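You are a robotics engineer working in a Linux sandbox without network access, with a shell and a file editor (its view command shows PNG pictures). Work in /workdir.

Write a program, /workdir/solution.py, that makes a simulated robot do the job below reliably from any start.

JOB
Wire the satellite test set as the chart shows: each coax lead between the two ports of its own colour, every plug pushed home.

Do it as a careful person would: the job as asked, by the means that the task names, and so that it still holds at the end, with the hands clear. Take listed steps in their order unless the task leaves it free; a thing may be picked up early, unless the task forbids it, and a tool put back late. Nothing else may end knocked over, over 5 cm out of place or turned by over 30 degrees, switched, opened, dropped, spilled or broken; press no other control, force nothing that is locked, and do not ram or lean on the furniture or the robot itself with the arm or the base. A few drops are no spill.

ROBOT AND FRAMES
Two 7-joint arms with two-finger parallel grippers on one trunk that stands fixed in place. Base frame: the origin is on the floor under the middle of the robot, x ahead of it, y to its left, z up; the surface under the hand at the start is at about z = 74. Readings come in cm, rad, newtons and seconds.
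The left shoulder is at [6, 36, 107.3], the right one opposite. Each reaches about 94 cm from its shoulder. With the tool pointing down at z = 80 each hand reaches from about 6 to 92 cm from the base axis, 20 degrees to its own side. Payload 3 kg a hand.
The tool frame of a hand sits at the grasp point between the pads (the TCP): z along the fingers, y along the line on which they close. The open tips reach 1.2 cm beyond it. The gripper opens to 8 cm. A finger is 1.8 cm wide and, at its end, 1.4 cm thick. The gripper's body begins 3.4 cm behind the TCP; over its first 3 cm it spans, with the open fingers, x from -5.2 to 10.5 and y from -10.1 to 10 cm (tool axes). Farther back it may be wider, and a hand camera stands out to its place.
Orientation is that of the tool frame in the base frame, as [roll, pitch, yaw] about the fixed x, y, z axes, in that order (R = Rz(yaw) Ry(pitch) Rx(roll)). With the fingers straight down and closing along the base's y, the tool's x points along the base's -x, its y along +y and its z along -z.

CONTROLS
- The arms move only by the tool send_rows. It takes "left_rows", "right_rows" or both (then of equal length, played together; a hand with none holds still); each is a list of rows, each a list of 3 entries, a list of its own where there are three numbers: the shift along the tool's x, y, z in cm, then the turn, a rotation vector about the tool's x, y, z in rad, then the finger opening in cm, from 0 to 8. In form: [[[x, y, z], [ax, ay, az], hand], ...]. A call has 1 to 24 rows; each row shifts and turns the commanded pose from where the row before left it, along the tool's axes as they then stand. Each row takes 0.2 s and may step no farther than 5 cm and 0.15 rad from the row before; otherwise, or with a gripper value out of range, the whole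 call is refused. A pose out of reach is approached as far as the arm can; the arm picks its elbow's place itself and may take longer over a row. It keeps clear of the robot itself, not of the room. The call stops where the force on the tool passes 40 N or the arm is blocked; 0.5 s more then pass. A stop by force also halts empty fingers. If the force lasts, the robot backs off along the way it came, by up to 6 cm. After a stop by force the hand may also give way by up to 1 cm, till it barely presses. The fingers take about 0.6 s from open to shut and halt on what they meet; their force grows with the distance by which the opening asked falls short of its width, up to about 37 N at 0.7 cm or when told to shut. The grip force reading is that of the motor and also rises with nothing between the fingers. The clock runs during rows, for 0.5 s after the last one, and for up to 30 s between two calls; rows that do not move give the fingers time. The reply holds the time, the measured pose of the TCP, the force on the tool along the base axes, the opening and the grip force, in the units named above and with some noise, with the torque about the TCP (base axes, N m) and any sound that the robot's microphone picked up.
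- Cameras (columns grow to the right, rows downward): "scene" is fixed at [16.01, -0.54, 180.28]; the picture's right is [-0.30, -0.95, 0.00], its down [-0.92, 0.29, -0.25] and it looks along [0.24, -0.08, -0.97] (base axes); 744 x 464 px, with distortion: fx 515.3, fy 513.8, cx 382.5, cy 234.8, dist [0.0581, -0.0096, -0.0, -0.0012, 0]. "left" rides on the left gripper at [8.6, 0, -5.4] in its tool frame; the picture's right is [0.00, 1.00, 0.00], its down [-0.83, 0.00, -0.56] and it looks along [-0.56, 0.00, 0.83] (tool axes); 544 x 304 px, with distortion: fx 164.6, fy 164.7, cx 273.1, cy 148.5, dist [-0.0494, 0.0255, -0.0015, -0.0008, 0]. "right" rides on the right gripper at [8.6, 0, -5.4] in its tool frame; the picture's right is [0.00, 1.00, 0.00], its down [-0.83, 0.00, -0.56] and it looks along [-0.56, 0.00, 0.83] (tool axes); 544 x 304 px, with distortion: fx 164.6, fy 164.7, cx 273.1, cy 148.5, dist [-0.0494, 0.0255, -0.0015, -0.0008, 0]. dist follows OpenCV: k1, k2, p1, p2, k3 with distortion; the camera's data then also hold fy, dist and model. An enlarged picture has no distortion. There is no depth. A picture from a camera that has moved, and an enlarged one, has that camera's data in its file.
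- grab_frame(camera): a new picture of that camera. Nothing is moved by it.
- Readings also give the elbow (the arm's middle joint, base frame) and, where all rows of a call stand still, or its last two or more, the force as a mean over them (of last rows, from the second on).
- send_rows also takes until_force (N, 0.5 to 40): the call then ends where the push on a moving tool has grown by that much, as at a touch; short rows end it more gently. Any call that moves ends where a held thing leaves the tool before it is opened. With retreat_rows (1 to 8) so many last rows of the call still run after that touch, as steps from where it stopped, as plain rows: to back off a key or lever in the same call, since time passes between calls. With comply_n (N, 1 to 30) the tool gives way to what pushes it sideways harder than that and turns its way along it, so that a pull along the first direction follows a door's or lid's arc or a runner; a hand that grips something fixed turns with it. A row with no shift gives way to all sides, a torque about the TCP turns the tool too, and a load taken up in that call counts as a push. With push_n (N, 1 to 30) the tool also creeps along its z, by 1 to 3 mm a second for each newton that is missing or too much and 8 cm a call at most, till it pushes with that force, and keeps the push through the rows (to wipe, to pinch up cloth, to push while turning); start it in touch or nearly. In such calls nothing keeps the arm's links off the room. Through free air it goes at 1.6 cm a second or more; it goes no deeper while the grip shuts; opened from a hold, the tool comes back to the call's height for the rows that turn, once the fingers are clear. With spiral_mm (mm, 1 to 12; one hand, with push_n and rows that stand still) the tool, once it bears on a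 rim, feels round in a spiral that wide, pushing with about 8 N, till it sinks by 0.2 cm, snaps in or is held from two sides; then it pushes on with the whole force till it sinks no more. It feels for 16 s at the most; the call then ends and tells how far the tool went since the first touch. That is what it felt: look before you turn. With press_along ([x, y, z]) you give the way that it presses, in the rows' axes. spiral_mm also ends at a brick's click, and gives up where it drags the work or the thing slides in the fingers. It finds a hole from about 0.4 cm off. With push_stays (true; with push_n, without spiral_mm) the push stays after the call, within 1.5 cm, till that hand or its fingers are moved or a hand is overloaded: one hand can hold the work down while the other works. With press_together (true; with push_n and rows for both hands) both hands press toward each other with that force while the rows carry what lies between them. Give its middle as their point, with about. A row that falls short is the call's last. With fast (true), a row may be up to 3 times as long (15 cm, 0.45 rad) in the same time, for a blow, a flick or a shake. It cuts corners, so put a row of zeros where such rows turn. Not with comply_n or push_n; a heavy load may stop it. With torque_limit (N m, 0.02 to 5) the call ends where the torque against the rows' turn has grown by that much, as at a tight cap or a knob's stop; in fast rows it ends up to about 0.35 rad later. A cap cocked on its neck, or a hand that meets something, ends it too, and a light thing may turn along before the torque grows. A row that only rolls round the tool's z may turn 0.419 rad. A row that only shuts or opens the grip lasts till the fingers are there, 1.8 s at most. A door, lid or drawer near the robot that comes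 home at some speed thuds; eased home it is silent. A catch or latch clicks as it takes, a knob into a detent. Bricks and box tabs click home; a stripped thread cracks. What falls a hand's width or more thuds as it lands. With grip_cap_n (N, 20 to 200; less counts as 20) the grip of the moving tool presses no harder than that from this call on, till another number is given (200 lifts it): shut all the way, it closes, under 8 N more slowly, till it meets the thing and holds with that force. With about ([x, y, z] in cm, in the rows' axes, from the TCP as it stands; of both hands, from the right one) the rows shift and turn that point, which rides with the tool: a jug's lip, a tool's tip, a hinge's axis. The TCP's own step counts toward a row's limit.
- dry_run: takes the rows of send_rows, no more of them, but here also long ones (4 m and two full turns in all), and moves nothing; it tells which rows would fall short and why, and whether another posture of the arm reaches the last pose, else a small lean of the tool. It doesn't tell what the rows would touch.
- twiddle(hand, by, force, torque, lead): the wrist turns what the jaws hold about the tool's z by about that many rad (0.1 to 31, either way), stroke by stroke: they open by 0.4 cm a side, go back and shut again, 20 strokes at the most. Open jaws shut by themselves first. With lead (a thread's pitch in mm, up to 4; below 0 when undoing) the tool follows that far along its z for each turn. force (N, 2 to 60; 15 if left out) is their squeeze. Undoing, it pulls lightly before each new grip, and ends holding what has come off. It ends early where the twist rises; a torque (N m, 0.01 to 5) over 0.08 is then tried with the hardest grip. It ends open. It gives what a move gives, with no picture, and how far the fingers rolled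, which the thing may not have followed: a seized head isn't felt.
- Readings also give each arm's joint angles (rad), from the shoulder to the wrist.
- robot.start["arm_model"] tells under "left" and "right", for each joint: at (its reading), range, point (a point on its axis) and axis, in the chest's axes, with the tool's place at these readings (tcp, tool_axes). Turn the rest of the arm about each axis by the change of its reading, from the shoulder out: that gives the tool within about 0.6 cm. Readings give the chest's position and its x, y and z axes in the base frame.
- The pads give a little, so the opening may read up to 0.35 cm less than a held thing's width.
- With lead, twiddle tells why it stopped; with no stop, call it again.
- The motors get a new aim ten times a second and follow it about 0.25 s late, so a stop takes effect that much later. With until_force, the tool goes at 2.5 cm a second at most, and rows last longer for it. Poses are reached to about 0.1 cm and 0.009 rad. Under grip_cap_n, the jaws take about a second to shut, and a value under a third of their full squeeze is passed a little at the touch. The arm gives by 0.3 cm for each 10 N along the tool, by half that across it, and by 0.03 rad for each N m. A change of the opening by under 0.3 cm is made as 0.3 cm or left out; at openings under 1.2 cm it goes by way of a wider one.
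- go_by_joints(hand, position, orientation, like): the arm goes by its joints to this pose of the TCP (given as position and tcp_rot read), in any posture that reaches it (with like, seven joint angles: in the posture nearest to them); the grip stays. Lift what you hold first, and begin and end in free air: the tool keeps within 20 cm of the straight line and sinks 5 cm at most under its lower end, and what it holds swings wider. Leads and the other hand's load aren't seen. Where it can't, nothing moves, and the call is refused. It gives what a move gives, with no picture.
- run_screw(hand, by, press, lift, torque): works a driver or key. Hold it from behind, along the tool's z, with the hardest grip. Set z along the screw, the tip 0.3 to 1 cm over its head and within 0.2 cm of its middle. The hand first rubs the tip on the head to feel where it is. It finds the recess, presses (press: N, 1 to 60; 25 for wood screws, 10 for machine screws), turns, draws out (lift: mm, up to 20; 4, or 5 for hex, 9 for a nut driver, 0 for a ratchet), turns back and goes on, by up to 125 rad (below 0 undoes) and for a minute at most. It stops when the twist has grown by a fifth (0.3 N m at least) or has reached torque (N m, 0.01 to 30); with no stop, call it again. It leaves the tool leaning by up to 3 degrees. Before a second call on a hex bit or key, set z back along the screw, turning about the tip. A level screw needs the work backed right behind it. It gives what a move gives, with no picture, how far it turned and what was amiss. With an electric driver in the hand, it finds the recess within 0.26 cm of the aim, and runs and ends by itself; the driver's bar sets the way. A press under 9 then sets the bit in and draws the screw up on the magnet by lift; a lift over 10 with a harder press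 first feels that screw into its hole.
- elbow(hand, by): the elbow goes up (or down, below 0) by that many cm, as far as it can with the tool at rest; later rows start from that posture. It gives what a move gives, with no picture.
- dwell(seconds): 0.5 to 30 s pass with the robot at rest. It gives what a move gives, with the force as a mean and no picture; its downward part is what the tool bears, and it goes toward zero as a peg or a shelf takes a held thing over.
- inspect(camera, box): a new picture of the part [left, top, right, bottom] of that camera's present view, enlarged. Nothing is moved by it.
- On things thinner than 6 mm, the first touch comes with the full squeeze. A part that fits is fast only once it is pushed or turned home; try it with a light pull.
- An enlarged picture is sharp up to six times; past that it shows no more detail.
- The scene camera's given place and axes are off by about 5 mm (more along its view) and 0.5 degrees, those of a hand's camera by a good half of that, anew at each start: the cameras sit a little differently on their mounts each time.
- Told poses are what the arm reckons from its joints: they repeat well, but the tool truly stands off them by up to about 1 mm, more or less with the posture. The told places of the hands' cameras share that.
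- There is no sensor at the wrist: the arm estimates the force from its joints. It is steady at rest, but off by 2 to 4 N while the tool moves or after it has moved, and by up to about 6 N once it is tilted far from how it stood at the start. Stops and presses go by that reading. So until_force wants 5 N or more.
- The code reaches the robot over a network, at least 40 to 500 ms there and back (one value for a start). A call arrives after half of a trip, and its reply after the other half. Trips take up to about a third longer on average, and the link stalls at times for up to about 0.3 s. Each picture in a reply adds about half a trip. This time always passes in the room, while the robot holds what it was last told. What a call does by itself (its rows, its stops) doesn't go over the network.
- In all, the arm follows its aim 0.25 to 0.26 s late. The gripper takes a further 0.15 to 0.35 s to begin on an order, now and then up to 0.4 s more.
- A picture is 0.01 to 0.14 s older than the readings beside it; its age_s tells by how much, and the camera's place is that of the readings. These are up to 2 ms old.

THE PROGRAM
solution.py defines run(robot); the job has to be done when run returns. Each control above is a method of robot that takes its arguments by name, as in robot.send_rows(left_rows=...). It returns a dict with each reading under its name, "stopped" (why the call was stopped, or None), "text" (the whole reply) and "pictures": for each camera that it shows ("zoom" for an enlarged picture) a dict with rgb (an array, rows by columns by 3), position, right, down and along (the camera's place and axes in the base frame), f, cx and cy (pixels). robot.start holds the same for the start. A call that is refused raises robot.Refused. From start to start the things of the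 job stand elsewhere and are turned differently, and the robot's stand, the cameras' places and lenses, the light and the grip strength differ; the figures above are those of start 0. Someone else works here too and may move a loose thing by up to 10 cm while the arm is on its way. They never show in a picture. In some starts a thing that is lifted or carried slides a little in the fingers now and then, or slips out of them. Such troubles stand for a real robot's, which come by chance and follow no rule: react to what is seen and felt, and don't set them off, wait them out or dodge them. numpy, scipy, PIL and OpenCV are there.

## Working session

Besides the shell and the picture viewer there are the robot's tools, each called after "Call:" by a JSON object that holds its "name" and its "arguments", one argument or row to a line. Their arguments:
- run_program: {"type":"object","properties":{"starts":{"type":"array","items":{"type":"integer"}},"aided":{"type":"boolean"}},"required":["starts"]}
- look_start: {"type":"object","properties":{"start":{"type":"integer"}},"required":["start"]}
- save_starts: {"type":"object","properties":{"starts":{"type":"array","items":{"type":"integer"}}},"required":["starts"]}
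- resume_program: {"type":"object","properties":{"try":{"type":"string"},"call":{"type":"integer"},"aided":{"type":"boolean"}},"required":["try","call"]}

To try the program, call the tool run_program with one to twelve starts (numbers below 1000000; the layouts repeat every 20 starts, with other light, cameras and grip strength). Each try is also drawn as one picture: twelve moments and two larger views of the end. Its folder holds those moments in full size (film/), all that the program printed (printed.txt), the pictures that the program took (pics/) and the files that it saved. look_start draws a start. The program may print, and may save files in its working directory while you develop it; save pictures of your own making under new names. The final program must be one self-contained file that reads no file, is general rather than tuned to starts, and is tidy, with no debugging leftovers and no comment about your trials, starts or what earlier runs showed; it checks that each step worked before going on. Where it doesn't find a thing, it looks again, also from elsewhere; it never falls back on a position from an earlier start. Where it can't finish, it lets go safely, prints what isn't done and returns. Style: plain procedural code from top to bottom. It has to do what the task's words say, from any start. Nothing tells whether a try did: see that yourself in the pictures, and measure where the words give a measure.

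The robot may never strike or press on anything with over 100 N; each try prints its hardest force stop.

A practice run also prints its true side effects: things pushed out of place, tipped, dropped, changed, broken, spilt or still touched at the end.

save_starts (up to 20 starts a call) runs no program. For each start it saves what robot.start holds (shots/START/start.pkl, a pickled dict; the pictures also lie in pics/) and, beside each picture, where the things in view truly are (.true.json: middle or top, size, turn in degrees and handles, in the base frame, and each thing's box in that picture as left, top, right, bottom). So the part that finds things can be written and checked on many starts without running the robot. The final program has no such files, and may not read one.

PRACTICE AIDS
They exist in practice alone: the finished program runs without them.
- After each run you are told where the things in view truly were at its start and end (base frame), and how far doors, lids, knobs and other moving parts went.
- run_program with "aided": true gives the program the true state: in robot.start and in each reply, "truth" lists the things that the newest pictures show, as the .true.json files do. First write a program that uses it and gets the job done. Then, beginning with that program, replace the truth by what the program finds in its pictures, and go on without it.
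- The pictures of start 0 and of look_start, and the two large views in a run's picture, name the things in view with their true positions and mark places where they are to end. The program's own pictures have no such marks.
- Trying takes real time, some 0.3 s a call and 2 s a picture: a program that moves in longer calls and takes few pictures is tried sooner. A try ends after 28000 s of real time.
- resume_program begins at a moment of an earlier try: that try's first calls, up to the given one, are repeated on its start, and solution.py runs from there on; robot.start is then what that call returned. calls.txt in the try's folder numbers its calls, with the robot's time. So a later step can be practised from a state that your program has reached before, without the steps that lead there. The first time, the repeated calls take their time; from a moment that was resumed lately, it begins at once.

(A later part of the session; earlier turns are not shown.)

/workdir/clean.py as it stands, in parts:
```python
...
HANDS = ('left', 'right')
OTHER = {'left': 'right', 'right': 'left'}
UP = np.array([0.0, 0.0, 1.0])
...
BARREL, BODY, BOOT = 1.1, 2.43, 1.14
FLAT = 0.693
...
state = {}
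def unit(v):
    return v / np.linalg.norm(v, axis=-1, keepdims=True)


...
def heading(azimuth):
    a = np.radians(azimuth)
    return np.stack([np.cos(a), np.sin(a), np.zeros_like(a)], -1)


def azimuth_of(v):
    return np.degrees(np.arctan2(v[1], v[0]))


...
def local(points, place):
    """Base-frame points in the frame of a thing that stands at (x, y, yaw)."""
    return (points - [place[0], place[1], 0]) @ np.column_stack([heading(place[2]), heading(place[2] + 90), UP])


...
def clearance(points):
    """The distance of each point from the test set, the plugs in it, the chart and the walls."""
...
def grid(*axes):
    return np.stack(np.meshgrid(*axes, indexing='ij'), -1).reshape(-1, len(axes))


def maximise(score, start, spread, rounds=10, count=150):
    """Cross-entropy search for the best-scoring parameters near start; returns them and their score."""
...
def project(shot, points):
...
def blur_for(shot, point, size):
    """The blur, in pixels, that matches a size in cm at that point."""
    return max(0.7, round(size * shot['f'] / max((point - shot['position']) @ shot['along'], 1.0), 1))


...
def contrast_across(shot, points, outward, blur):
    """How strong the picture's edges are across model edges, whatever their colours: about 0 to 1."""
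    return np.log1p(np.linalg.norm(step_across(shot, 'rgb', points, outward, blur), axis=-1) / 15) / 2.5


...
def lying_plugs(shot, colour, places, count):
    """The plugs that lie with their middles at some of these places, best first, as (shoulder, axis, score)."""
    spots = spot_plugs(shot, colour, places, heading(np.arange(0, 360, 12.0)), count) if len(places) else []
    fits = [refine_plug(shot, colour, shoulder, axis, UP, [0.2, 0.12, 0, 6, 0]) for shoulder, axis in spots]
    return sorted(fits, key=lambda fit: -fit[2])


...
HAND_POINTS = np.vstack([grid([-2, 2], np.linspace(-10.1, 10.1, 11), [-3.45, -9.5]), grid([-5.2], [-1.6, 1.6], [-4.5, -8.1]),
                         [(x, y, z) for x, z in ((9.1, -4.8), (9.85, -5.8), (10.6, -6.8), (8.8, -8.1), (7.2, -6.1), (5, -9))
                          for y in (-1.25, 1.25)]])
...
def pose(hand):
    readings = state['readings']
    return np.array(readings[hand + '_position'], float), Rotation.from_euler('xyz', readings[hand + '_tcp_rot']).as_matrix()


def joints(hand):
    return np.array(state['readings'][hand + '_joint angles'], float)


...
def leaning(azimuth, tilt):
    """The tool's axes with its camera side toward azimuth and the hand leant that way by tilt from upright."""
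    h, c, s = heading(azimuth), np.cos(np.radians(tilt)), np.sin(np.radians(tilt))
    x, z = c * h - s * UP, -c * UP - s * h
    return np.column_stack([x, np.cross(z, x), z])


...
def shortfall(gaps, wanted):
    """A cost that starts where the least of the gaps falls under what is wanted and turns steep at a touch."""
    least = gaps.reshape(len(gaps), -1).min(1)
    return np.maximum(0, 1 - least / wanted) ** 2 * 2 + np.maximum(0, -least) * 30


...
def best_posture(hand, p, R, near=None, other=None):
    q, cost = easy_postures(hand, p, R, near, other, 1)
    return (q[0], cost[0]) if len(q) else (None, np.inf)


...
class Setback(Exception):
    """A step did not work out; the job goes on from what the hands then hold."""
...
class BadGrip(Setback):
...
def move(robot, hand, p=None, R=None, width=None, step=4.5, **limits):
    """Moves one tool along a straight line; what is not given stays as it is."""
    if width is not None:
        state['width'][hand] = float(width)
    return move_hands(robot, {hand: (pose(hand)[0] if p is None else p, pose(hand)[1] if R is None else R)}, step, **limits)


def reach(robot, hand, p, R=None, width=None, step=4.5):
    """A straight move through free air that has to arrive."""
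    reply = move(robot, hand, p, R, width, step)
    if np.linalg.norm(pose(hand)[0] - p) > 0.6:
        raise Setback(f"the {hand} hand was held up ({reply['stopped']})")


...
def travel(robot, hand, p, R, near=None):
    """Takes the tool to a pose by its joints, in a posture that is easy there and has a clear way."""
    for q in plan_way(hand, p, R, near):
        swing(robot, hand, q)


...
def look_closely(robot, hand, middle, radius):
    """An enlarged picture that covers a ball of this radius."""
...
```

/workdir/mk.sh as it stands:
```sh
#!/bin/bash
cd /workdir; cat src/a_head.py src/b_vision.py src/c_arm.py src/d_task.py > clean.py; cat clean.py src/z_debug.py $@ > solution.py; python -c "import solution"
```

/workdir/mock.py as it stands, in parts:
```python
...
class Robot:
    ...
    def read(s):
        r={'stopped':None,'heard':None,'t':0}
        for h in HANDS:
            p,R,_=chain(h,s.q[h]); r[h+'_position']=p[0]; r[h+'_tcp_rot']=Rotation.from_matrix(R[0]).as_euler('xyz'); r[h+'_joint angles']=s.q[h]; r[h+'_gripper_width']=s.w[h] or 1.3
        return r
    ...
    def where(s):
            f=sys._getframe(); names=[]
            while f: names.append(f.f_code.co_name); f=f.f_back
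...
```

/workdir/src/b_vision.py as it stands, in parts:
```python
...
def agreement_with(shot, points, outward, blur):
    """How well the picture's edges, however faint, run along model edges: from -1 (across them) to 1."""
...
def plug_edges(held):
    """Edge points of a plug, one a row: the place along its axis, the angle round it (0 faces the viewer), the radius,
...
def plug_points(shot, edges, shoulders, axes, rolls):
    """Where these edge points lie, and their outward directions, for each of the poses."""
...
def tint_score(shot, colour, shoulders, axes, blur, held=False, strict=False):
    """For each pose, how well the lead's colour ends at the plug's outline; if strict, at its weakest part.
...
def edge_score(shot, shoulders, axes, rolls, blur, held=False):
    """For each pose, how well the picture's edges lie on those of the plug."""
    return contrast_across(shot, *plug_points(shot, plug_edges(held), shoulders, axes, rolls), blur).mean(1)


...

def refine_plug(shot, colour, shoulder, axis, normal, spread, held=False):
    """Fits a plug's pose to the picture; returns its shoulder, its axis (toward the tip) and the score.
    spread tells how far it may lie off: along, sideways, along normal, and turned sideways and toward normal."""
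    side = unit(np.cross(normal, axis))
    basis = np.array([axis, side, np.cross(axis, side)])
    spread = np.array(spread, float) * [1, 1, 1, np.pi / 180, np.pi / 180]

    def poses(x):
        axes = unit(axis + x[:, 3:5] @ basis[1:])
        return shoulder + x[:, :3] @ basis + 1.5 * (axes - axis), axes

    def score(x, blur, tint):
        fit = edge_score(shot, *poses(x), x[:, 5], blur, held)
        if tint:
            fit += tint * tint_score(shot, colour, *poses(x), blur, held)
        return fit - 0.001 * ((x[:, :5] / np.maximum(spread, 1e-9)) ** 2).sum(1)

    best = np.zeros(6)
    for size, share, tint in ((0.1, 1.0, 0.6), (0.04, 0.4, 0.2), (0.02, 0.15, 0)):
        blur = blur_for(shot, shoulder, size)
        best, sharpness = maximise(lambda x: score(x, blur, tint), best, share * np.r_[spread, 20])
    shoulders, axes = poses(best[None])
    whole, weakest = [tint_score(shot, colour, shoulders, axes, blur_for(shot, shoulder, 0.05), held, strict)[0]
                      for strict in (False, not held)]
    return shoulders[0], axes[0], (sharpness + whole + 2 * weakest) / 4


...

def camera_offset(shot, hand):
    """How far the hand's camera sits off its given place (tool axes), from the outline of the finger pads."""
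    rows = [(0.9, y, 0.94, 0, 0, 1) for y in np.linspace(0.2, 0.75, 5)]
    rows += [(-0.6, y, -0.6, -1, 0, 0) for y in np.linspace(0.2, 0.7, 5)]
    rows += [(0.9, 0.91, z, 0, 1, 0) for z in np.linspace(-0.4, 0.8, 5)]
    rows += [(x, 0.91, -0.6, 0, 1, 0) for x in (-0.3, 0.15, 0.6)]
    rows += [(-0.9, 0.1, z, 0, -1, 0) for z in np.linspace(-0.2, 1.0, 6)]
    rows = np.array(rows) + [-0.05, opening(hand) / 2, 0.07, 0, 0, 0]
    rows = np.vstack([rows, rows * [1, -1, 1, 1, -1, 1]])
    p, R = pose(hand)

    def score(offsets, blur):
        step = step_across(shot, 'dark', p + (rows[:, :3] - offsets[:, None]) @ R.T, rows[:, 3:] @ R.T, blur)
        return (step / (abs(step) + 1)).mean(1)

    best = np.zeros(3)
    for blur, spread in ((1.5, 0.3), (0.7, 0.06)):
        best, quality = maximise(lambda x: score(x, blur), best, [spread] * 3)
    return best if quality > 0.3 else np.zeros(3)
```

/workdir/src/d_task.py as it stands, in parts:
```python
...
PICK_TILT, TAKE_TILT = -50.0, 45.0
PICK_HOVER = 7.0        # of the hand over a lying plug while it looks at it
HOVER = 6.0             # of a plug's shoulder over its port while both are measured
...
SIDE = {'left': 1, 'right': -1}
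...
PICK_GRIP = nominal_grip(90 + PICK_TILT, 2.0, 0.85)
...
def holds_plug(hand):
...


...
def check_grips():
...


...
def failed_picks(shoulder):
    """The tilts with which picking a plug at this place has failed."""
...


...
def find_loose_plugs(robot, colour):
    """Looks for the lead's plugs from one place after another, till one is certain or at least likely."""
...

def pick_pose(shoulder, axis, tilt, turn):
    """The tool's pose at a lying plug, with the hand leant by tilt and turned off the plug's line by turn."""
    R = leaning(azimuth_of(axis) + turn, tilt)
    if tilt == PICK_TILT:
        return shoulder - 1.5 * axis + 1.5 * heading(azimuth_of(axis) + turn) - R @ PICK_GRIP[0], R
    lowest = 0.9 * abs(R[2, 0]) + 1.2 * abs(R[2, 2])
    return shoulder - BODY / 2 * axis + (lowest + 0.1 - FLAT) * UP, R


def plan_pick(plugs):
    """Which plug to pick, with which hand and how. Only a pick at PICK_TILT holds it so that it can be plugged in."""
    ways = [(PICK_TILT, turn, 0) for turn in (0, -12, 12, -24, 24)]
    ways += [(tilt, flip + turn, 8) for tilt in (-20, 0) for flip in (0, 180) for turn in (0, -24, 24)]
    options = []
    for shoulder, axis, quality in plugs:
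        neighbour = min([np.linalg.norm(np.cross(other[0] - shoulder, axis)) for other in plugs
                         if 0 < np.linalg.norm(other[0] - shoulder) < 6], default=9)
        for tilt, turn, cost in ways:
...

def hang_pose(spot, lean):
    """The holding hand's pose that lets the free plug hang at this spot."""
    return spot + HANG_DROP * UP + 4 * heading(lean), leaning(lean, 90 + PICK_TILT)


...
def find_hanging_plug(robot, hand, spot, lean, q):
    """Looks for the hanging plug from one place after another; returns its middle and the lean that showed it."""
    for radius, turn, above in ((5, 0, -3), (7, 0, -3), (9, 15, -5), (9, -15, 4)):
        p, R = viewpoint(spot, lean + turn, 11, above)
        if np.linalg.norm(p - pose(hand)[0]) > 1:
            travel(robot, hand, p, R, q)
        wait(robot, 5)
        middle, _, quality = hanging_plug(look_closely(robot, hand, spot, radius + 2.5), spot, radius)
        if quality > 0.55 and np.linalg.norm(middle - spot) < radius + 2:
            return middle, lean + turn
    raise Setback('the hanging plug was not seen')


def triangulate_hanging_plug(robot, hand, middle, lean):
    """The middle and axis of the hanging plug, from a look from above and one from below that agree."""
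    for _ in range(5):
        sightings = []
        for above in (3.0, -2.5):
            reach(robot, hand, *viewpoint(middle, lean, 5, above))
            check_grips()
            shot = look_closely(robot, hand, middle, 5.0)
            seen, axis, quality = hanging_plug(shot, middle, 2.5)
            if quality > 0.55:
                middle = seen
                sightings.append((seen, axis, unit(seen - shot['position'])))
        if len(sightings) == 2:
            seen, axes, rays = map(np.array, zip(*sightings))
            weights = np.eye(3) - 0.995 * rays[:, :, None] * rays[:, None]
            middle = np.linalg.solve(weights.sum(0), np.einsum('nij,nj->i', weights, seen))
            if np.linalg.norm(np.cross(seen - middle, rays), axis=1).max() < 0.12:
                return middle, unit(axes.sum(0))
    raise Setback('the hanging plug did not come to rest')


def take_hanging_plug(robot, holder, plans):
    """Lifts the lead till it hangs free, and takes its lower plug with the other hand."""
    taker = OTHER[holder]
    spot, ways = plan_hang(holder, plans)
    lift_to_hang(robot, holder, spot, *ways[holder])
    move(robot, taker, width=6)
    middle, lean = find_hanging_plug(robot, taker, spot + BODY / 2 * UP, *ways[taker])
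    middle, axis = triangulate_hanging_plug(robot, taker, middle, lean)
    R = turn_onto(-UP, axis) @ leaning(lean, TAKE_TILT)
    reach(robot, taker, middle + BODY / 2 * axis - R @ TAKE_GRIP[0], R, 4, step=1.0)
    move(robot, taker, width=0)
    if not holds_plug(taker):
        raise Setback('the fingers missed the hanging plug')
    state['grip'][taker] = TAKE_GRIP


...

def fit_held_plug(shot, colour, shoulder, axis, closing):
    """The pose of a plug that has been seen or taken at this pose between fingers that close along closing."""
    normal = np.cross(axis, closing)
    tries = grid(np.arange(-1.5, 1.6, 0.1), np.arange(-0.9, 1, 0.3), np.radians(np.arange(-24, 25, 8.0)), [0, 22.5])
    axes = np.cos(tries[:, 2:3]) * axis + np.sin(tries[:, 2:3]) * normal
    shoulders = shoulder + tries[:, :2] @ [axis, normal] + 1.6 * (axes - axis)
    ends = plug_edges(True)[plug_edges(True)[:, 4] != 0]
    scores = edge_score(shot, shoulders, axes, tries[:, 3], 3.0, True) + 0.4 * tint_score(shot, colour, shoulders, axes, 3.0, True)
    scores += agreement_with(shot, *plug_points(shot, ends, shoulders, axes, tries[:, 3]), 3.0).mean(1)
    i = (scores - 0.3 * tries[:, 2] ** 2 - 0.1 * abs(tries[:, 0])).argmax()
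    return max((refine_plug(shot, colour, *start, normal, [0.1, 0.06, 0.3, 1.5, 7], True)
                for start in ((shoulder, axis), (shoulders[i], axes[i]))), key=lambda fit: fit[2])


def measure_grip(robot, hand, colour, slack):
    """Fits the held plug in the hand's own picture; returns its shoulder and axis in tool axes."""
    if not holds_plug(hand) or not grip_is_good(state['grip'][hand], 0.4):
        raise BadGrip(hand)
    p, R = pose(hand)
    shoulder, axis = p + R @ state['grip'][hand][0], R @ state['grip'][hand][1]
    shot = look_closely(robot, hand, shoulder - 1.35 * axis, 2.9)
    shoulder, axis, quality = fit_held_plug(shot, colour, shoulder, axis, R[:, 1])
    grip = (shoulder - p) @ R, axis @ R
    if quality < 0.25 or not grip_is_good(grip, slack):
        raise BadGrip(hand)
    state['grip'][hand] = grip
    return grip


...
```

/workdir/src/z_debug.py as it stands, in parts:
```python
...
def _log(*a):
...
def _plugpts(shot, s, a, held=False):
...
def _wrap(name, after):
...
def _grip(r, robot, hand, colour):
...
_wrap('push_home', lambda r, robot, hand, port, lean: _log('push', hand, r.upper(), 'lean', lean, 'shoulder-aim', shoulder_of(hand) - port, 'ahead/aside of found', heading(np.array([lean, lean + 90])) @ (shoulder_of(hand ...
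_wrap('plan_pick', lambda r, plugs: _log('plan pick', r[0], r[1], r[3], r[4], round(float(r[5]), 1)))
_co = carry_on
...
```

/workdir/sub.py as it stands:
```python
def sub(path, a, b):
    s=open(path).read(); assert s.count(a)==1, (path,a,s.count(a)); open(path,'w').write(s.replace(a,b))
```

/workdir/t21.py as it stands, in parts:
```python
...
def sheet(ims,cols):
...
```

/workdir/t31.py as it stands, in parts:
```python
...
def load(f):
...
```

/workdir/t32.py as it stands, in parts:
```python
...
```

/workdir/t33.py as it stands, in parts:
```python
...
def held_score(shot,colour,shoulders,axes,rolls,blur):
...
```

```bash
cd /workdir && python - <<'F'
from sub import sub
s=open('src/d_task.py').read()
a=s.index('def fit_held_plug'); b=s.index('def measure_grip')
open('src/d_task.py','w').write(s[:a]+s[b:])
sub('src/b_vision.py','''def camera_offset(shot, hand):''','''def held_score(shot, colour, shoulders, axes, rolls, blur):
    """For each pose, how well a plug between the fingers fits the picture."""
    edges = plug_edges(True)
    ends = agreement_with(shot, *plug_points(shot, edges[edges[:, 4] != 0], shoulders, axes, rolls), blur).mean(1)
    return ends + edge_score(shot, shoulders, axes, rolls, blur, True) + 0.4 * tint_score(shot, colour, shoulders, axes, blur, True)


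def fit_held_plug(shot, colour, shoulder, axis, closing):
    """The shoulder, axis and score of a plug that was last known at this pose, between fingers that close along closing."""
    normal = np.cross(axis, closing)
    tries = grid(np.arange(-1.5, 1.6, 0.1), np.arange(-0.9, 1, 0.3), np.radians(np.arange(-24, 25, 8.0)), [0, 22.5])
    axes = np.cos(tries[:, 2:3]) * axis + np.sin(tries[:, 2:3]) * normal
    shoulders = shoulder + tries[:, :2] @ [axis, normal] + 1.6 * (axes - axis)
    i = (held_score(shot, colour, shoulders, axes, tries[:, 3], 3.0) - 0.3 * tries[:, 2] ** 2 - 0.1 * abs(tries[:, 0])).argmax()
    fits = [refine_plug(shot, colour, *start, normal, [0.1, 0.06, 0.3, 1.5, 7], True)
            for start in ((shoulder, axis), (shoulders[i], axes[i]))]
    rolls = np.arange(-20, 25, 5.0)
    return max(fits, key=lambda fit: held_score(shot, colour, *np.repeat([[fit[0]], [fit[1]]], len(rolls), 1), rolls, 1.0).max())


def camera_offset(shot, hand):''')
F
./mk.sh; time OMP_NUM_THREADS=1 python t32.py; ls runs/022_start50/s_* runs/022_start47/s_*
```

```text
[[0.   0.01 0.   0.09 0.64 0.   0.01 0.   0.1  0.64]
 [0.   0.02 0.   0.23 0.74 0.   0.02 0.   0.28 0.74]
 [0.03 0.21 0.03 2.06 0.77 0.02 0.17 0.02 2.72 0.77]
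 [0.27 1.32 0.16 8.31 0.79 0.21 0.73 0.08 5.5  0.79]]
runs/020_start26/d_218_grip.pkl [ 0.27 -1.31 -0.16  7.8   0.5   0.21 -0.73 -0.05  2.64  0.51]
runs/022_start47/d_214_grip.pkl [ 0.21 -1.32 -0.04  8.31  0.58  0.01  0.09  0.04  3.28  0.62]
runs/022_start43/d_160_grip.pkl [-0.1   0.55  0.11  5.72  0.52 -0.    0.01 -0.    0.17  0.51]
runs/022_start51/d_160_grip.pkl [-0.04  0.23 -0.    2.04  0.56 -0.03  0.17 -0.01  1.38  0.57]
runs/020_start33/d_175_grip.pkl [ 0.03 -0.2  -0.09  2.24  0.58 -0.01  0.08  0.02  0.62  0.5 ]
runs/020_start39/d_173_grip.pkl [ 0.01 -0.2   0.01  1.85  0.48  0.01 -0.2   0.01  1.72  0.48]
runs/020_start26/d_218_grip.pkl [ 0.27 -1.31 -0.16  7.8   0.5   0.21 -0.73 -0.05  2.64  0.51]
runs/020_start35/d_165_grip.pkl [ 0.   -0.01  0.    0.08  0.54  0.03 -0.52 -0.08  5.5   0.6 ]
runs/020_start39/d_173_grip.pkl [ 0.01 -0.2   0.01  1.85  0.48  0.01 -0.2   0.01  1.72  0.48]
runs/022_start51/d_160_grip.pkl [-0.04  0.23 -0.    2.04  0.56 -0.03  0.17 -0.01  1.38  0.57]
runs/020_start31/d_039_grip.pkl [ 0.    0.    0.    0.13  0.63  0.03 -0.17 -0.    4.54  0.6 ]
runs/020_start33/d_043_grip.pkl [-0.    0.    0.    0.09  0.65  0.02 -0.12  0.01  3.73  0.65]
runs/022_start47/s_004.pkl
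runs/022_start47/s_047.pkl
runs/022_start47/s_098.pkl
runs/022_start47/s_141.pkl
runs/022_start47/s_183.pkl
runs/022_start47/s_219.pkl
runs/022_start47/s_251.pkl
runs/022_start47/s_282.pkl
runs/022_start47/s_319.pkl
runs/022_start47/s_365.pkl
runs/022_start47/s_376.pkl
runs/022_start47/s_387.pkl
runs/022_start47/s_398.pkl
runs/022_start50/s_004.pkl
runs/022_start50/s_048.pkl
runs/022_start50/s_100.pkl
runs/022_start50/s_111.pkl
runs/022_start50/s_122.pkl
runs/022_start50/s_133.pkl
real	2m54.936s
user	5m34.362s
sys	0m10.434s
```

```bash
cd /workdir && cat > t34.py <<'F'
from t31 import *
out=[]
for f in ['runs/020_start26/d_218_grip.pkl','runs/022_start47/d_214_grip.pkl']:
    d,shoulder,axis,closing=load(f); shot=d['shot']; colour=d['colour']
    normal=np.cross(axis,closing)
    for dn,da in ((0,0),(0.1,0.05),(-0.1,-0.05),(0.0,-0.1),(0.05,0.05),(-0.05,0.03)):
        s,a,q=fit_held_plug(shot,colour,shoulder+dn*normal+dn*axis,unit(axis+da*normal),closing)
        e=(s+BARREL*a)-(shoulder+BARREL*axis)
        rolls=np.arange(-20,25,5.0)
        print(f[-22:],e@axis,e@normal,q,held_score(shot, colour, *np.repeat([[s], [a]], len(rolls), 1), rolls, 1.0).max(),held_score(shot, colour, *np.repeat([[shoulder], [axis]], len(rolls), 1), rolls, 1.0).max())
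        im=shot['rgb'].copy()
        for u in project(shot,S._plugpts(shot,s,a,True)): cv2.circle(im, tuple(int(v) for v in u.round()), 1, (0, 255, 255), -1)
        out.append(im[:,140:400])
sheet(out,6)
F
OMP_NUM_THREADS=1 python t34.py
```

```text
start26/d_218_grip.pkl -0.00012435481862993218 0.002930931084213391 0.4880374471157717 1.1396725406571449 1.1330463537391007
start26/d_218_grip.pkl -0.0007450488043293282 0.012810713517782193 0.48847496139063207 1.1422164452166879 1.1330463537391007
start26/d_218_grip.pkl -0.0008399093180344054 0.008859174079225419 0.48708895654068207 1.1393627980378147 1.1330463537391007
start26/d_218_grip.pkl -0.0012974470424045044 0.018955623475737197 0.4894792465538517 1.1474568656759194 1.1330463537391007
start26/d_218_grip.pkl -0.0017227940591384003 0.019543401828828546 0.48630333067405834 1.1440099103671175 1.1330463537391007
start26/d_218_grip.pkl -0.0014309496892725537 0.011263366448825918 0.4881929352681909 1.1441475888319892 1.1330463537391007
start47/d_214_grip.pkl 0.23568314368776289 -0.8963219099260612 0.581247047967717 0.5976380439829838 0.8131409068482329
start47/d_214_grip.pkl 0.00781336374305534 0.07816096374167321 0.6211314317798151 1.2392047617269855 0.8131409068482329
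start47/d_214_grip.pkl 0.21147273089928964 -1.2818297061400121 0.5719798241116926 0.6637942750261675 0.8131409068482329
start47/d_214_grip.pkl 0.005795300239883961 0.10082146545217434 0.6171285867697157 1.2416182679556167 0.8131409068482329
start47/d_214_grip.pkl 0.21244178055747567 -1.283496054573209 0.5736439462044034 0.6677675078497124 0.8131409068482329
start47/d_214_grip.pkl 0.1301190608660973 -1.1503515140972764 0.6168954061364237 0.7818317346496899 0.8131409068482329
```

View /workdir/v/m.png

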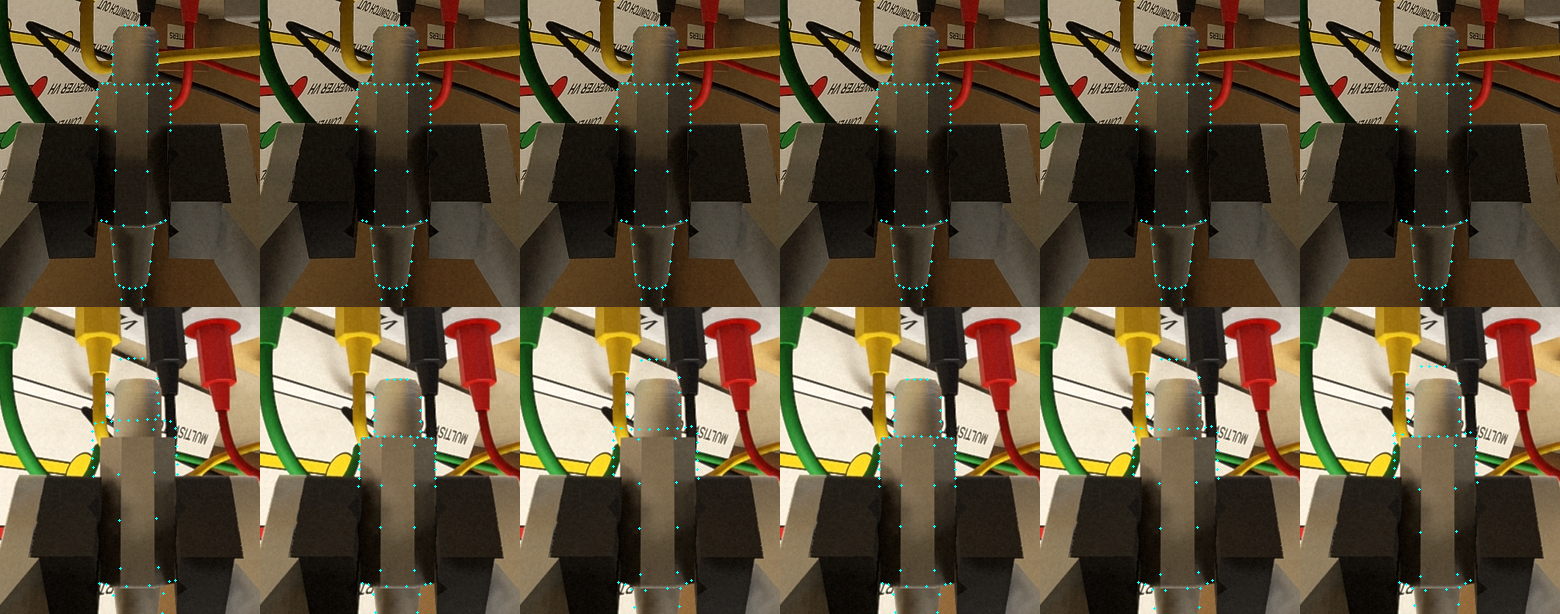

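```bash
cd /workdir && cat > t35.py <<'F'
from t31 import *
import clean
def refine_v(shot, colour, shoulder, axis, normal, spread, stages):
    side = unit(np.cross(normal, axis))
    basis = np.array([axis, side, np.cross(axis, side)])
    spread = np.array(spread, float) * [1, 1, 1, np.pi / 180, np.pi / 180]
    E=plug_edges(True); ends=E[:,4]!=0
    def poses(x):
        axes = unit(axis + x[:, 3:5] @ basis[1:])
        return shoulder + x[:, :3] @ basis + 1.5 * (axes - axis), axes
    def score(x, blur, w):
        P=plug_points(shot,E,*poses(x),x[:,5])
        fit = contrast_across(shot,*P,blur).mean(1)
        if w[0]: fit += w[0] * tint_score(shot, colour, *poses(x), blur, True)
        if w[1] or w[2]:
            m=agreement_with(shot,*P,blur); fit+=w[1]*m.mean(1)+w[2]*m[:,ends].mean(1)
        return fit - 0.001 * ((x[:, :5] / np.maximum(spread, 1e-9)) ** 2).sum(1)
    best = np.zeros(6)
    for size, share, *w in stages:
        blur = blur_for(shot, shoulder, size)
        best, sharpness = maximise(lambda x: score(x, blur, w), best, share * np.r_[spread, 20])
    s,a=poses(best[None]); return s[0],a[0]
V=[((0.1,1,.6,0,0),(0.04,.4,.2,0,0),(0.02,.15,0,0,0)),
   ((0.1,1,.4,0,1),(0.04,.4,.4,0,1),(0.02,.15,0,0,0)),
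   ((0.05,1,.4,0,1),(0.03,.4,.4,0,1),(0.02,.15,0,0,0)),
   ((0.05,1,.4,1,1),(0.03,.4,.2,1,1),(0.02,.15,0,0,0))]
def two(f):
    d,shoulder,axis,closing=load(f); shot=d['shot']; colour=d['colour']
    rng=np.random.default_rng(len(f)+int(f[-12:-9])); out=[]
    normal=np.cross(axis,closing)
    for k in range(3):
        sh=shoulder+rng.uniform(-.08,.08)*axis+rng.uniform(-.2,.2)*normal; a=unit(axis+rng.uniform(-.1,.1)*normal); sh=sh+1.6*(a-axis)
        row=[]
        for v in V:
            s,b=refine_v(shot,colour,sh,a,normal,[0.1, 0.06, 0.3, 1.5, 7],v)
            row.append(np.linalg.norm((s+BARREL*b)-(shoulder+BARREL*axis)))
        out.append(row)
    return out
if __name__=='__main__':
    fs=sorted(glob.glob('runs/02[02]_*/d_*_grip.pkl'))
    fs=[f for i,f in enumerate(fs) if (i%4==0 or int(f[-12:-9])>155 and i%2==0 or int(f[-12:-9])>205) and not f.endswith(('43/d_160_grip.pkl','51/d_160_grip.pkl'))]
    print(len(fs))
    with mp.Pool(2) as P: R=np.array(P.map(two,fs))
    for k in range(len(V)):
        E=R[:,:,k]; print(k,np.percentile(E,[50,90,99,100]),(E>0.2).sum(),[fs[i][-20:-9] for i in np.argsort(-E.max(1))[:5]])
F
time OMP_NUM_THREADS=1 python t35.py
```

```text
164
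0 [0.01 0.02 0.62 1.33] 10 ['art47/d_214', 'art26/d_218', 'art39/d_173', 'art46/d_155', 'art33/d_175']
1 [0.01 0.05 0.44 0.51] 12 ['art47/d_164', 'art33/d_175', 'art52/d_170', 'art39/d_173', 'art48/d_170']
2 [0.01 0.05 0.45 0.5 ] 13 ['art47/d_164', 'art33/d_175', 'art52/d_170', 'art39/d_177', 'art39/d_173']
3 [0.01 0.03 0.44 0.5 ] 15 ['art47/d_164', 'art33/d_175', 'art52/d_170', 'art49/d_223', 'art39/d_173']
real	2m52.977s
user	5m32.132s
sys	0m4.244s
```

```bash
cd /workdir && python - <<'F'
from sub import sub
sub('src/b_vision.py','''        fit = edge_score(shot, *poses(x), x[:, 5], blur, held)
        if tint:
            fit += tint * tint_score(shot, colour, *poses(x), blur, held)
''','''        if not tint:
            fit = edge_score(shot, *poses(x), x[:, 5], blur, held)
        elif held:
            fit = held_score(shot, colour, *poses(x), x[:, 5], blur)
        else:
            fit = edge_score(shot, *poses(x), x[:, 5], blur) + tint * tint_score(shot, colour, *poses(x), blur)
''')
s=open('src/b_vision.py').read()
a=s.index('def held_score'); b=s.index('def fit_held_plug'); blk=s[a:b]; s=s[:a]+s[b:]
s=s.replace('def refine_plug',blk+'def refine_plug'); open('src/b_vision.py','w').write(s)
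sub('t32.py',"    with mp.Pool","    import os; fs=[f for f in fs if os.path.exists(f[:-12]+'%03d_port.pkl'%(int(f[-12:-9])-1))]; print(len(fs))\n    with mp.Pool")
F
./mk.sh; time OMP_NUM_THREADS=1 python t32.py
```

```text
195
[[0.   0.01 0.   0.1  0.64 0.   0.01 0.   0.11 0.64]
 [0.   0.03 0.   0.43 0.75 0.   0.03 0.   0.43 0.75]
 [0.03 0.19 0.02 3.01 0.77 0.05 0.24 0.02 3.08 0.77]
 [0.05 0.3  0.04 3.25 0.79 0.05 0.3  0.04 3.2  0.79]]
runs/022_start44/d_043_grip.pkl [-0.05  0.3  -0.    3.09  0.65 -0.05  0.3  -0.    3.14  0.65]
runs/022_start52/d_170_grip.pkl [-0.04  0.28  0.01  3.01  0.64 -0.04  0.29  0.01  3.08  0.64]
runs/022_start49/d_033_grip.pkl [-0.03  0.18  0.    1.72  0.62 -0.04  0.18  0.    1.79  0.62]
runs/020_start36/d_241_grip.pkl [-0.02  0.16 -0.03  1.52  0.63 -0.01  0.04 -0.01  0.4   0.62]
runs/022_start45/d_033_grip.pkl [-0.02  0.11 -0.02  1.33  0.66 -0.02  0.1  -0.02  1.17  0.66]
runs/022_start47/d_214_grip.pkl [0.01 0.1  0.04 3.25 0.62 0.01 0.09 0.04 3.2  0.62]
runs/022_start44/d_043_grip.pkl [-0.05  0.3  -0.    3.09  0.65 -0.05  0.3  -0.    3.14  0.65]
runs/022_start52/d_170_grip.pkl [-0.04  0.28  0.01  3.01  0.64 -0.04  0.29  0.01  3.08  0.64]
runs/022_start49/d_086_grip.pkl [ 0.   -0.    0.    0.02  0.74 -0.05  0.24  0.01  2.08  0.75]
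runs/022_start49/d_033_grip.pkl [-0.03  0.18  0.    1.72  0.62 -0.04  0.18  0.    1.79  0.62]
runs/022_start45/d_033_grip.pkl [-0.02  0.11 -0.02  1.33  0.66 -0.02  0.1  -0.02  1.17  0.66]
runs/022_start47/d_214_grip.pkl [0.01 0.1  0.04 3.25 0.62 0.01 0.09 0.04 3.2  0.62]
real	1m53.764s
user	3m32.160s
sys	0m8.182s
```

```bash
cd /workdir && python - <<'F'
from sub import sub
s=open('src/d_task.py').read()
a=s.index('def plan_pick'); b=s.index('def hang_pose')
new='''def room_beside(shoulder, axis, plugs):
    """How much room the other plugs leave for a finger, from this plug's axis to its right and to its left."""
    along = np.arange(-BODY - BOOT - 3, BARREL, 0.3)
    radii = np.select([along > 0, along > -BODY, along > -BODY - BOOT], [0.45, FLAT, 0.4], 0.2)
    room = np.full(2, 9.0)
    for other, its_axis, _ in plugs:
        if other is not shoulder:
            ahead, aside, _ = local(other + along[:, None] * its_axis, (*shoulder[:2], azimuth_of(axis))).T
            gaps = np.where(abs(ahead + 1.7) < 2.0, abs(aside) - radii, 9.0)
            room = np.minimum(room, [gaps[side * aside > 0].min(initial=9.0) for side in (-1, 1)])
    return room


def plan_pick(plugs):
    """Which plug to pick, with which hand and how. Only a pick at PICK_TILT holds it so that it can be plugged in."""
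    ways = [(PICK_TILT, turn, 0) for turn in (0, -12, 12, -24, 24)]
    ways += [(tilt, flip + turn, 8) for tilt in (-20, 0) for flip in (0, 180) for turn in (0, -24, 24)]
    options = []
    for shoulder, axis, quality in plugs:
        room = room_beside(shoulder, axis, plugs)
        for tilt, turn, cost in ways:
            skew = abs((turn + 90) % 180 - 90)
            width = np.clip(2 * (room.min() - FINGER - 0.3), 2.0, 2.8) + skew / 30
            cost += skew / 30 + 3 * failed_picks(shoulder).count(tilt) + 25 * max(0, 0.55 - quality)
            cost += 3 * np.clip(width / 2 + FINGER + skew / 40 - room.min(), 0, 1)
            p, R = pick_pose(shoulder, axis, tilt, turn)
            least = cost + shortfall(clearance(p + HAND_POINTS @ R.T)[None], 2.0)[0]
            for hand in HANDS:
                across = 0.2 * max(0, -SIDE[hand] * local(shoulder, state['board'])[1])
                options.append((least + across, cost + across, hand, shoulder, axis, tilt, turn, width, room))
    best_cost, best = 30, None
    for least, cost, hand, shoulder, axis, tilt, turn, width, room in sorted(options, key=lambda option: option[0]):
        if least < best_cost:
            p, R = pick_pose(shoulder, axis, tilt, turn)
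            q, effort = best_posture(hand, p, R, other=joints(OTHER[hand]))
            effort += best_posture(hand, p + PICK_HOVER * UP, R, q)[1]
            if cost + effort < best_cost:
                best_cost, best = cost + effort, (hand, shoulder, axis, tilt, turn, width, room, q)
    if best is None:
        raise Setback('its plugs lie where no hand can get at them')
    return best


def look_at_lying_plug(robot, hand, colour, shoulder, axis):
    """The shoulder and axis of the plug that lies at about this pose, seen from close by."""
    middle, steps = shoulder - BODY / 2 * axis, np.arange(-1.5, 1.6, 0.25)
    fits = lying_plugs(look_closely(robot, hand, middle, 4.0), colour, middle + grid(steps, steps, [0]), 2)
    fits = [fit for fit in fits if fit[1] @ axis > 0.8 and fit[2] > 0.25]
    if not fits:
        raise Setback('the plug is no longer where it was seen')
    return max(fits, key=lambda fit: fit[2] - 0.1 * np.linalg.norm(fit[0] - shoulder))[:2]


def slide_aside(robot, hand, shoulder, axis, room):
    """Draws a hemmed-in plug to its freer side under the shut fingertips; returns about where its shoulder then is."""
    R, sides = pose(hand)[1], np.outer([-1, 1], heading(azimuth_of(axis) + 90))
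    room = np.minimum(room, 3 + clearance(shoulder + 3 * sides))
    away = sides[(np.minimum(room, 5) + 0.5 * state['chance'].random(2)).argmax()]
    p = shoulder - BODY / 2 * axis + FLAT * UP + 0.4 * away - R @ fingertip_edge(R)
    reach(robot, hand, p + 0.8 * UP, R, 0)
    move(robot, hand, p - 0.25 * UP, R, step=0.2, until_force=7)
    move(robot, hand, p - 0.15 * UP + 3 * away, R, step=0.5)
    move(robot, hand, pose(hand)[0] + 1.5 * UP)
    move(robot, hand, pose(hand)[0] + (PICK_HOVER - 2.5) * UP, width=6)
    return shoulder + 2 * away


def pick(robot, colour):
    """Picks one of the lead's plugs up from where it lies."""
    hand, shoulder, axis, tilt, turn, width, room, q = plan_pick(find_loose_plugs(robot, colour))
    hemmed_in = room.min() < width / 2 + FINGER or failed_picks(shoulder)
    state['failed picks'].append((shoulder, tilt))
    p, R = pick_pose(shoulder, axis, tilt, turn)
    travel(robot, hand, p + PICK_HOVER * UP, R, q)
    shoulder, axis = look_at_lying_plug(robot, hand, colour, shoulder, axis)
    if hemmed_in:
        shoulder, axis = look_at_lying_plug(robot, hand, colour, slide_aside(robot, hand, shoulder, axis, room), axis)
    p, R = pick_pose(shoulder, axis, tilt, turn)
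    reach(robot, hand, p + 2 * UP, R, width)
    move(robot, hand, p, R, step=0.5, until_force=9)
    if pose(hand)[0][2] - p[2] > 0.6:
        raise Setback('the fingers came down on something')
    move(robot, hand, width=0)
    if not holds_plug(hand):
        raise Setback('the fingers missed the plug')
    axis = heading(azimuth_of(axis) + turn - 180 * round(turn / 180))
    state['grip'][hand] = PICK_GRIP if tilt == PICK_TILT else (BODY / 2 * axis @ R, axis @ R)
    state['failed picks'].pop()
    move(robot, hand, p + PICK_HOVER * UP, R)
    check_grips()


'''
open('src/d_task.py','w').write(s[:a]+new+s[b:])
sub('src/d_task.py','''def pick_pose(''','''def fingertip_edge(R):
    """The middle of the fingertips' lowest edge, in tool axes."""
    return np.array([-0.9 * np.sign(R[2, 0].round(1)), 0, 1.2])


def pick_pose(''')
sub('src/d_task.py','''    lowest = 0.9 * abs(R[2, 0]) + 1.2 * abs(R[2, 2])
    return shoulder - BODY / 2 * axis + (lowest + 0.1 - FLAT) * UP, R''','''    return shoulder - BODY / 2 * axis + (0.1 - FLAT - R[2] @ fingertip_edge(R)) * UP, R''')
sub('src/d_task.py','''PICK_HOVER =''','''FINGER = 1.45           # the room that a fingertip needs
PICK_HOVER =''')
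sub('src/d_task.py','''def take_hanging_plug(''','''def straighten(robot, hand, middle, lean, tilt):
    """Bends out the kink that makes a hanging plug point toward the hand by tilt."""
    R = leaning(lean, 40)
    reach(robot, hand, middle - 0.3 * R[:, 2], R, 5, step=1.0)
    move(robot, hand, width=0)
    bent = leaning(lean, min(40 + tilt + OVERBEND, 100))
    move(robot, hand, middle - 0.3 * bent[:, 2] - 4 * np.sin(np.radians(tilt)) * heading(lean), bent)
    move(robot, hand, width=6)
    reach(robot, hand, pose(hand)[0] + 5 * heading(lean))


def take_hanging_plug(''')
sub('src/d_task.py','''    middle, lean = find_hanging_plug(robot, taker, spot + BODY / 2 * UP, *ways[taker])
    middle, axis = triangulate_hanging_plug(robot, taker, middle, lean)
''','''    for tries_left in (2, 1, 0):
        middle, lean = find_hanging_plug(robot, taker, spot + BODY / 2 * UP, *ways[taker])
        middle, axis = triangulate_hanging_plug(robot, taker, middle, lean)
        tilt = np.degrees(np.arctan2(axis @ heading(lean), -axis[2]))
        if tilt < 12 or not tries_left:
            break
        straighten(robot, taker, middle, lean, tilt)
''')
sub('src/d_task.py','''FINGER = 1.45 ''','''OVERBEND = 20.0         # a kink is bent back by this much more, as the lead springs back
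FINGER = 1.45 ''')
sub('src/d_task.py','''            if quality > 0.55:
                middle = seen''','''            if quality > 0.48:
                middle = seen''')
sub('src/d_task.py','''        if quality > 0.55 and np.linalg.norm(middle - spot)''','''        if quality > 0.5 and np.linalg.norm(middle - spot)''')
sub('src/z_debug.py',"_wrap('plan_pick',","_wrap('slide_aside', lambda r, *a: _log('slid', r, a[2]))\n_wrap('look_at_lying_plug', lambda r, *a: _log('lying', r[0], round(azimuth_of(r[1]))))\n_wrap('straighten', lambda r, *a: _log('straightened', a[3], a[4]))\n_wrap('plan_pick',")
sub('src/z_debug.py',"round(float(r[5]), 1))","round(float(r[5]), 1), r[6])")
F
cat > /tmp/z_inj.py <<'F'

# fault injection: one lead only; a bad grip of the picker after carrying
_inj = {'n': 0}
def _only(r, shots, board):
    keep = ['yellow', 'red']
    for c in list(r):
        if c not in keep: del r[c]
    r['red'] = r.pop('red')
_wrap('pair_ports', _only)
_wrap('pick', lambda r, robot, c: _inj.update(picker=[h for h in HANDS if state['grip'][h]][0], n=0))
_ctp = carry_to_ports
def carry_to_ports(robot, *a):
    _ctp(robot, *a); _inj['n'] += 1
    if _inj['n'] == 1: raise BadGrip(_inj['picker'])
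    if _inj['n'] == 2: raise BadGrip(OTHER[_inj['picker']])
F
./mk.sh /tmp/z_inj.py; grep -h "hang " runs/02[02]*/log.txt | grep -v "start47" | awk '{for(i=1;i<=NF;i++) if($i=="q") print $(i+1)}' | sort -n | uniq -c | head -20
```

```text
      1 0.13
      1 0.18
      1 0.24
      1 0.25
      1 0.27
      1 0.35
      1 0.36
      4 0.37
      1 0.38
      1 0.39
      1 0.43
      1 0.45
      1 0.49
      1 0.51
      1 0.52
      6 0.53
      5 0.54
      5 0.55
      1 0.57
      1 0.6
```

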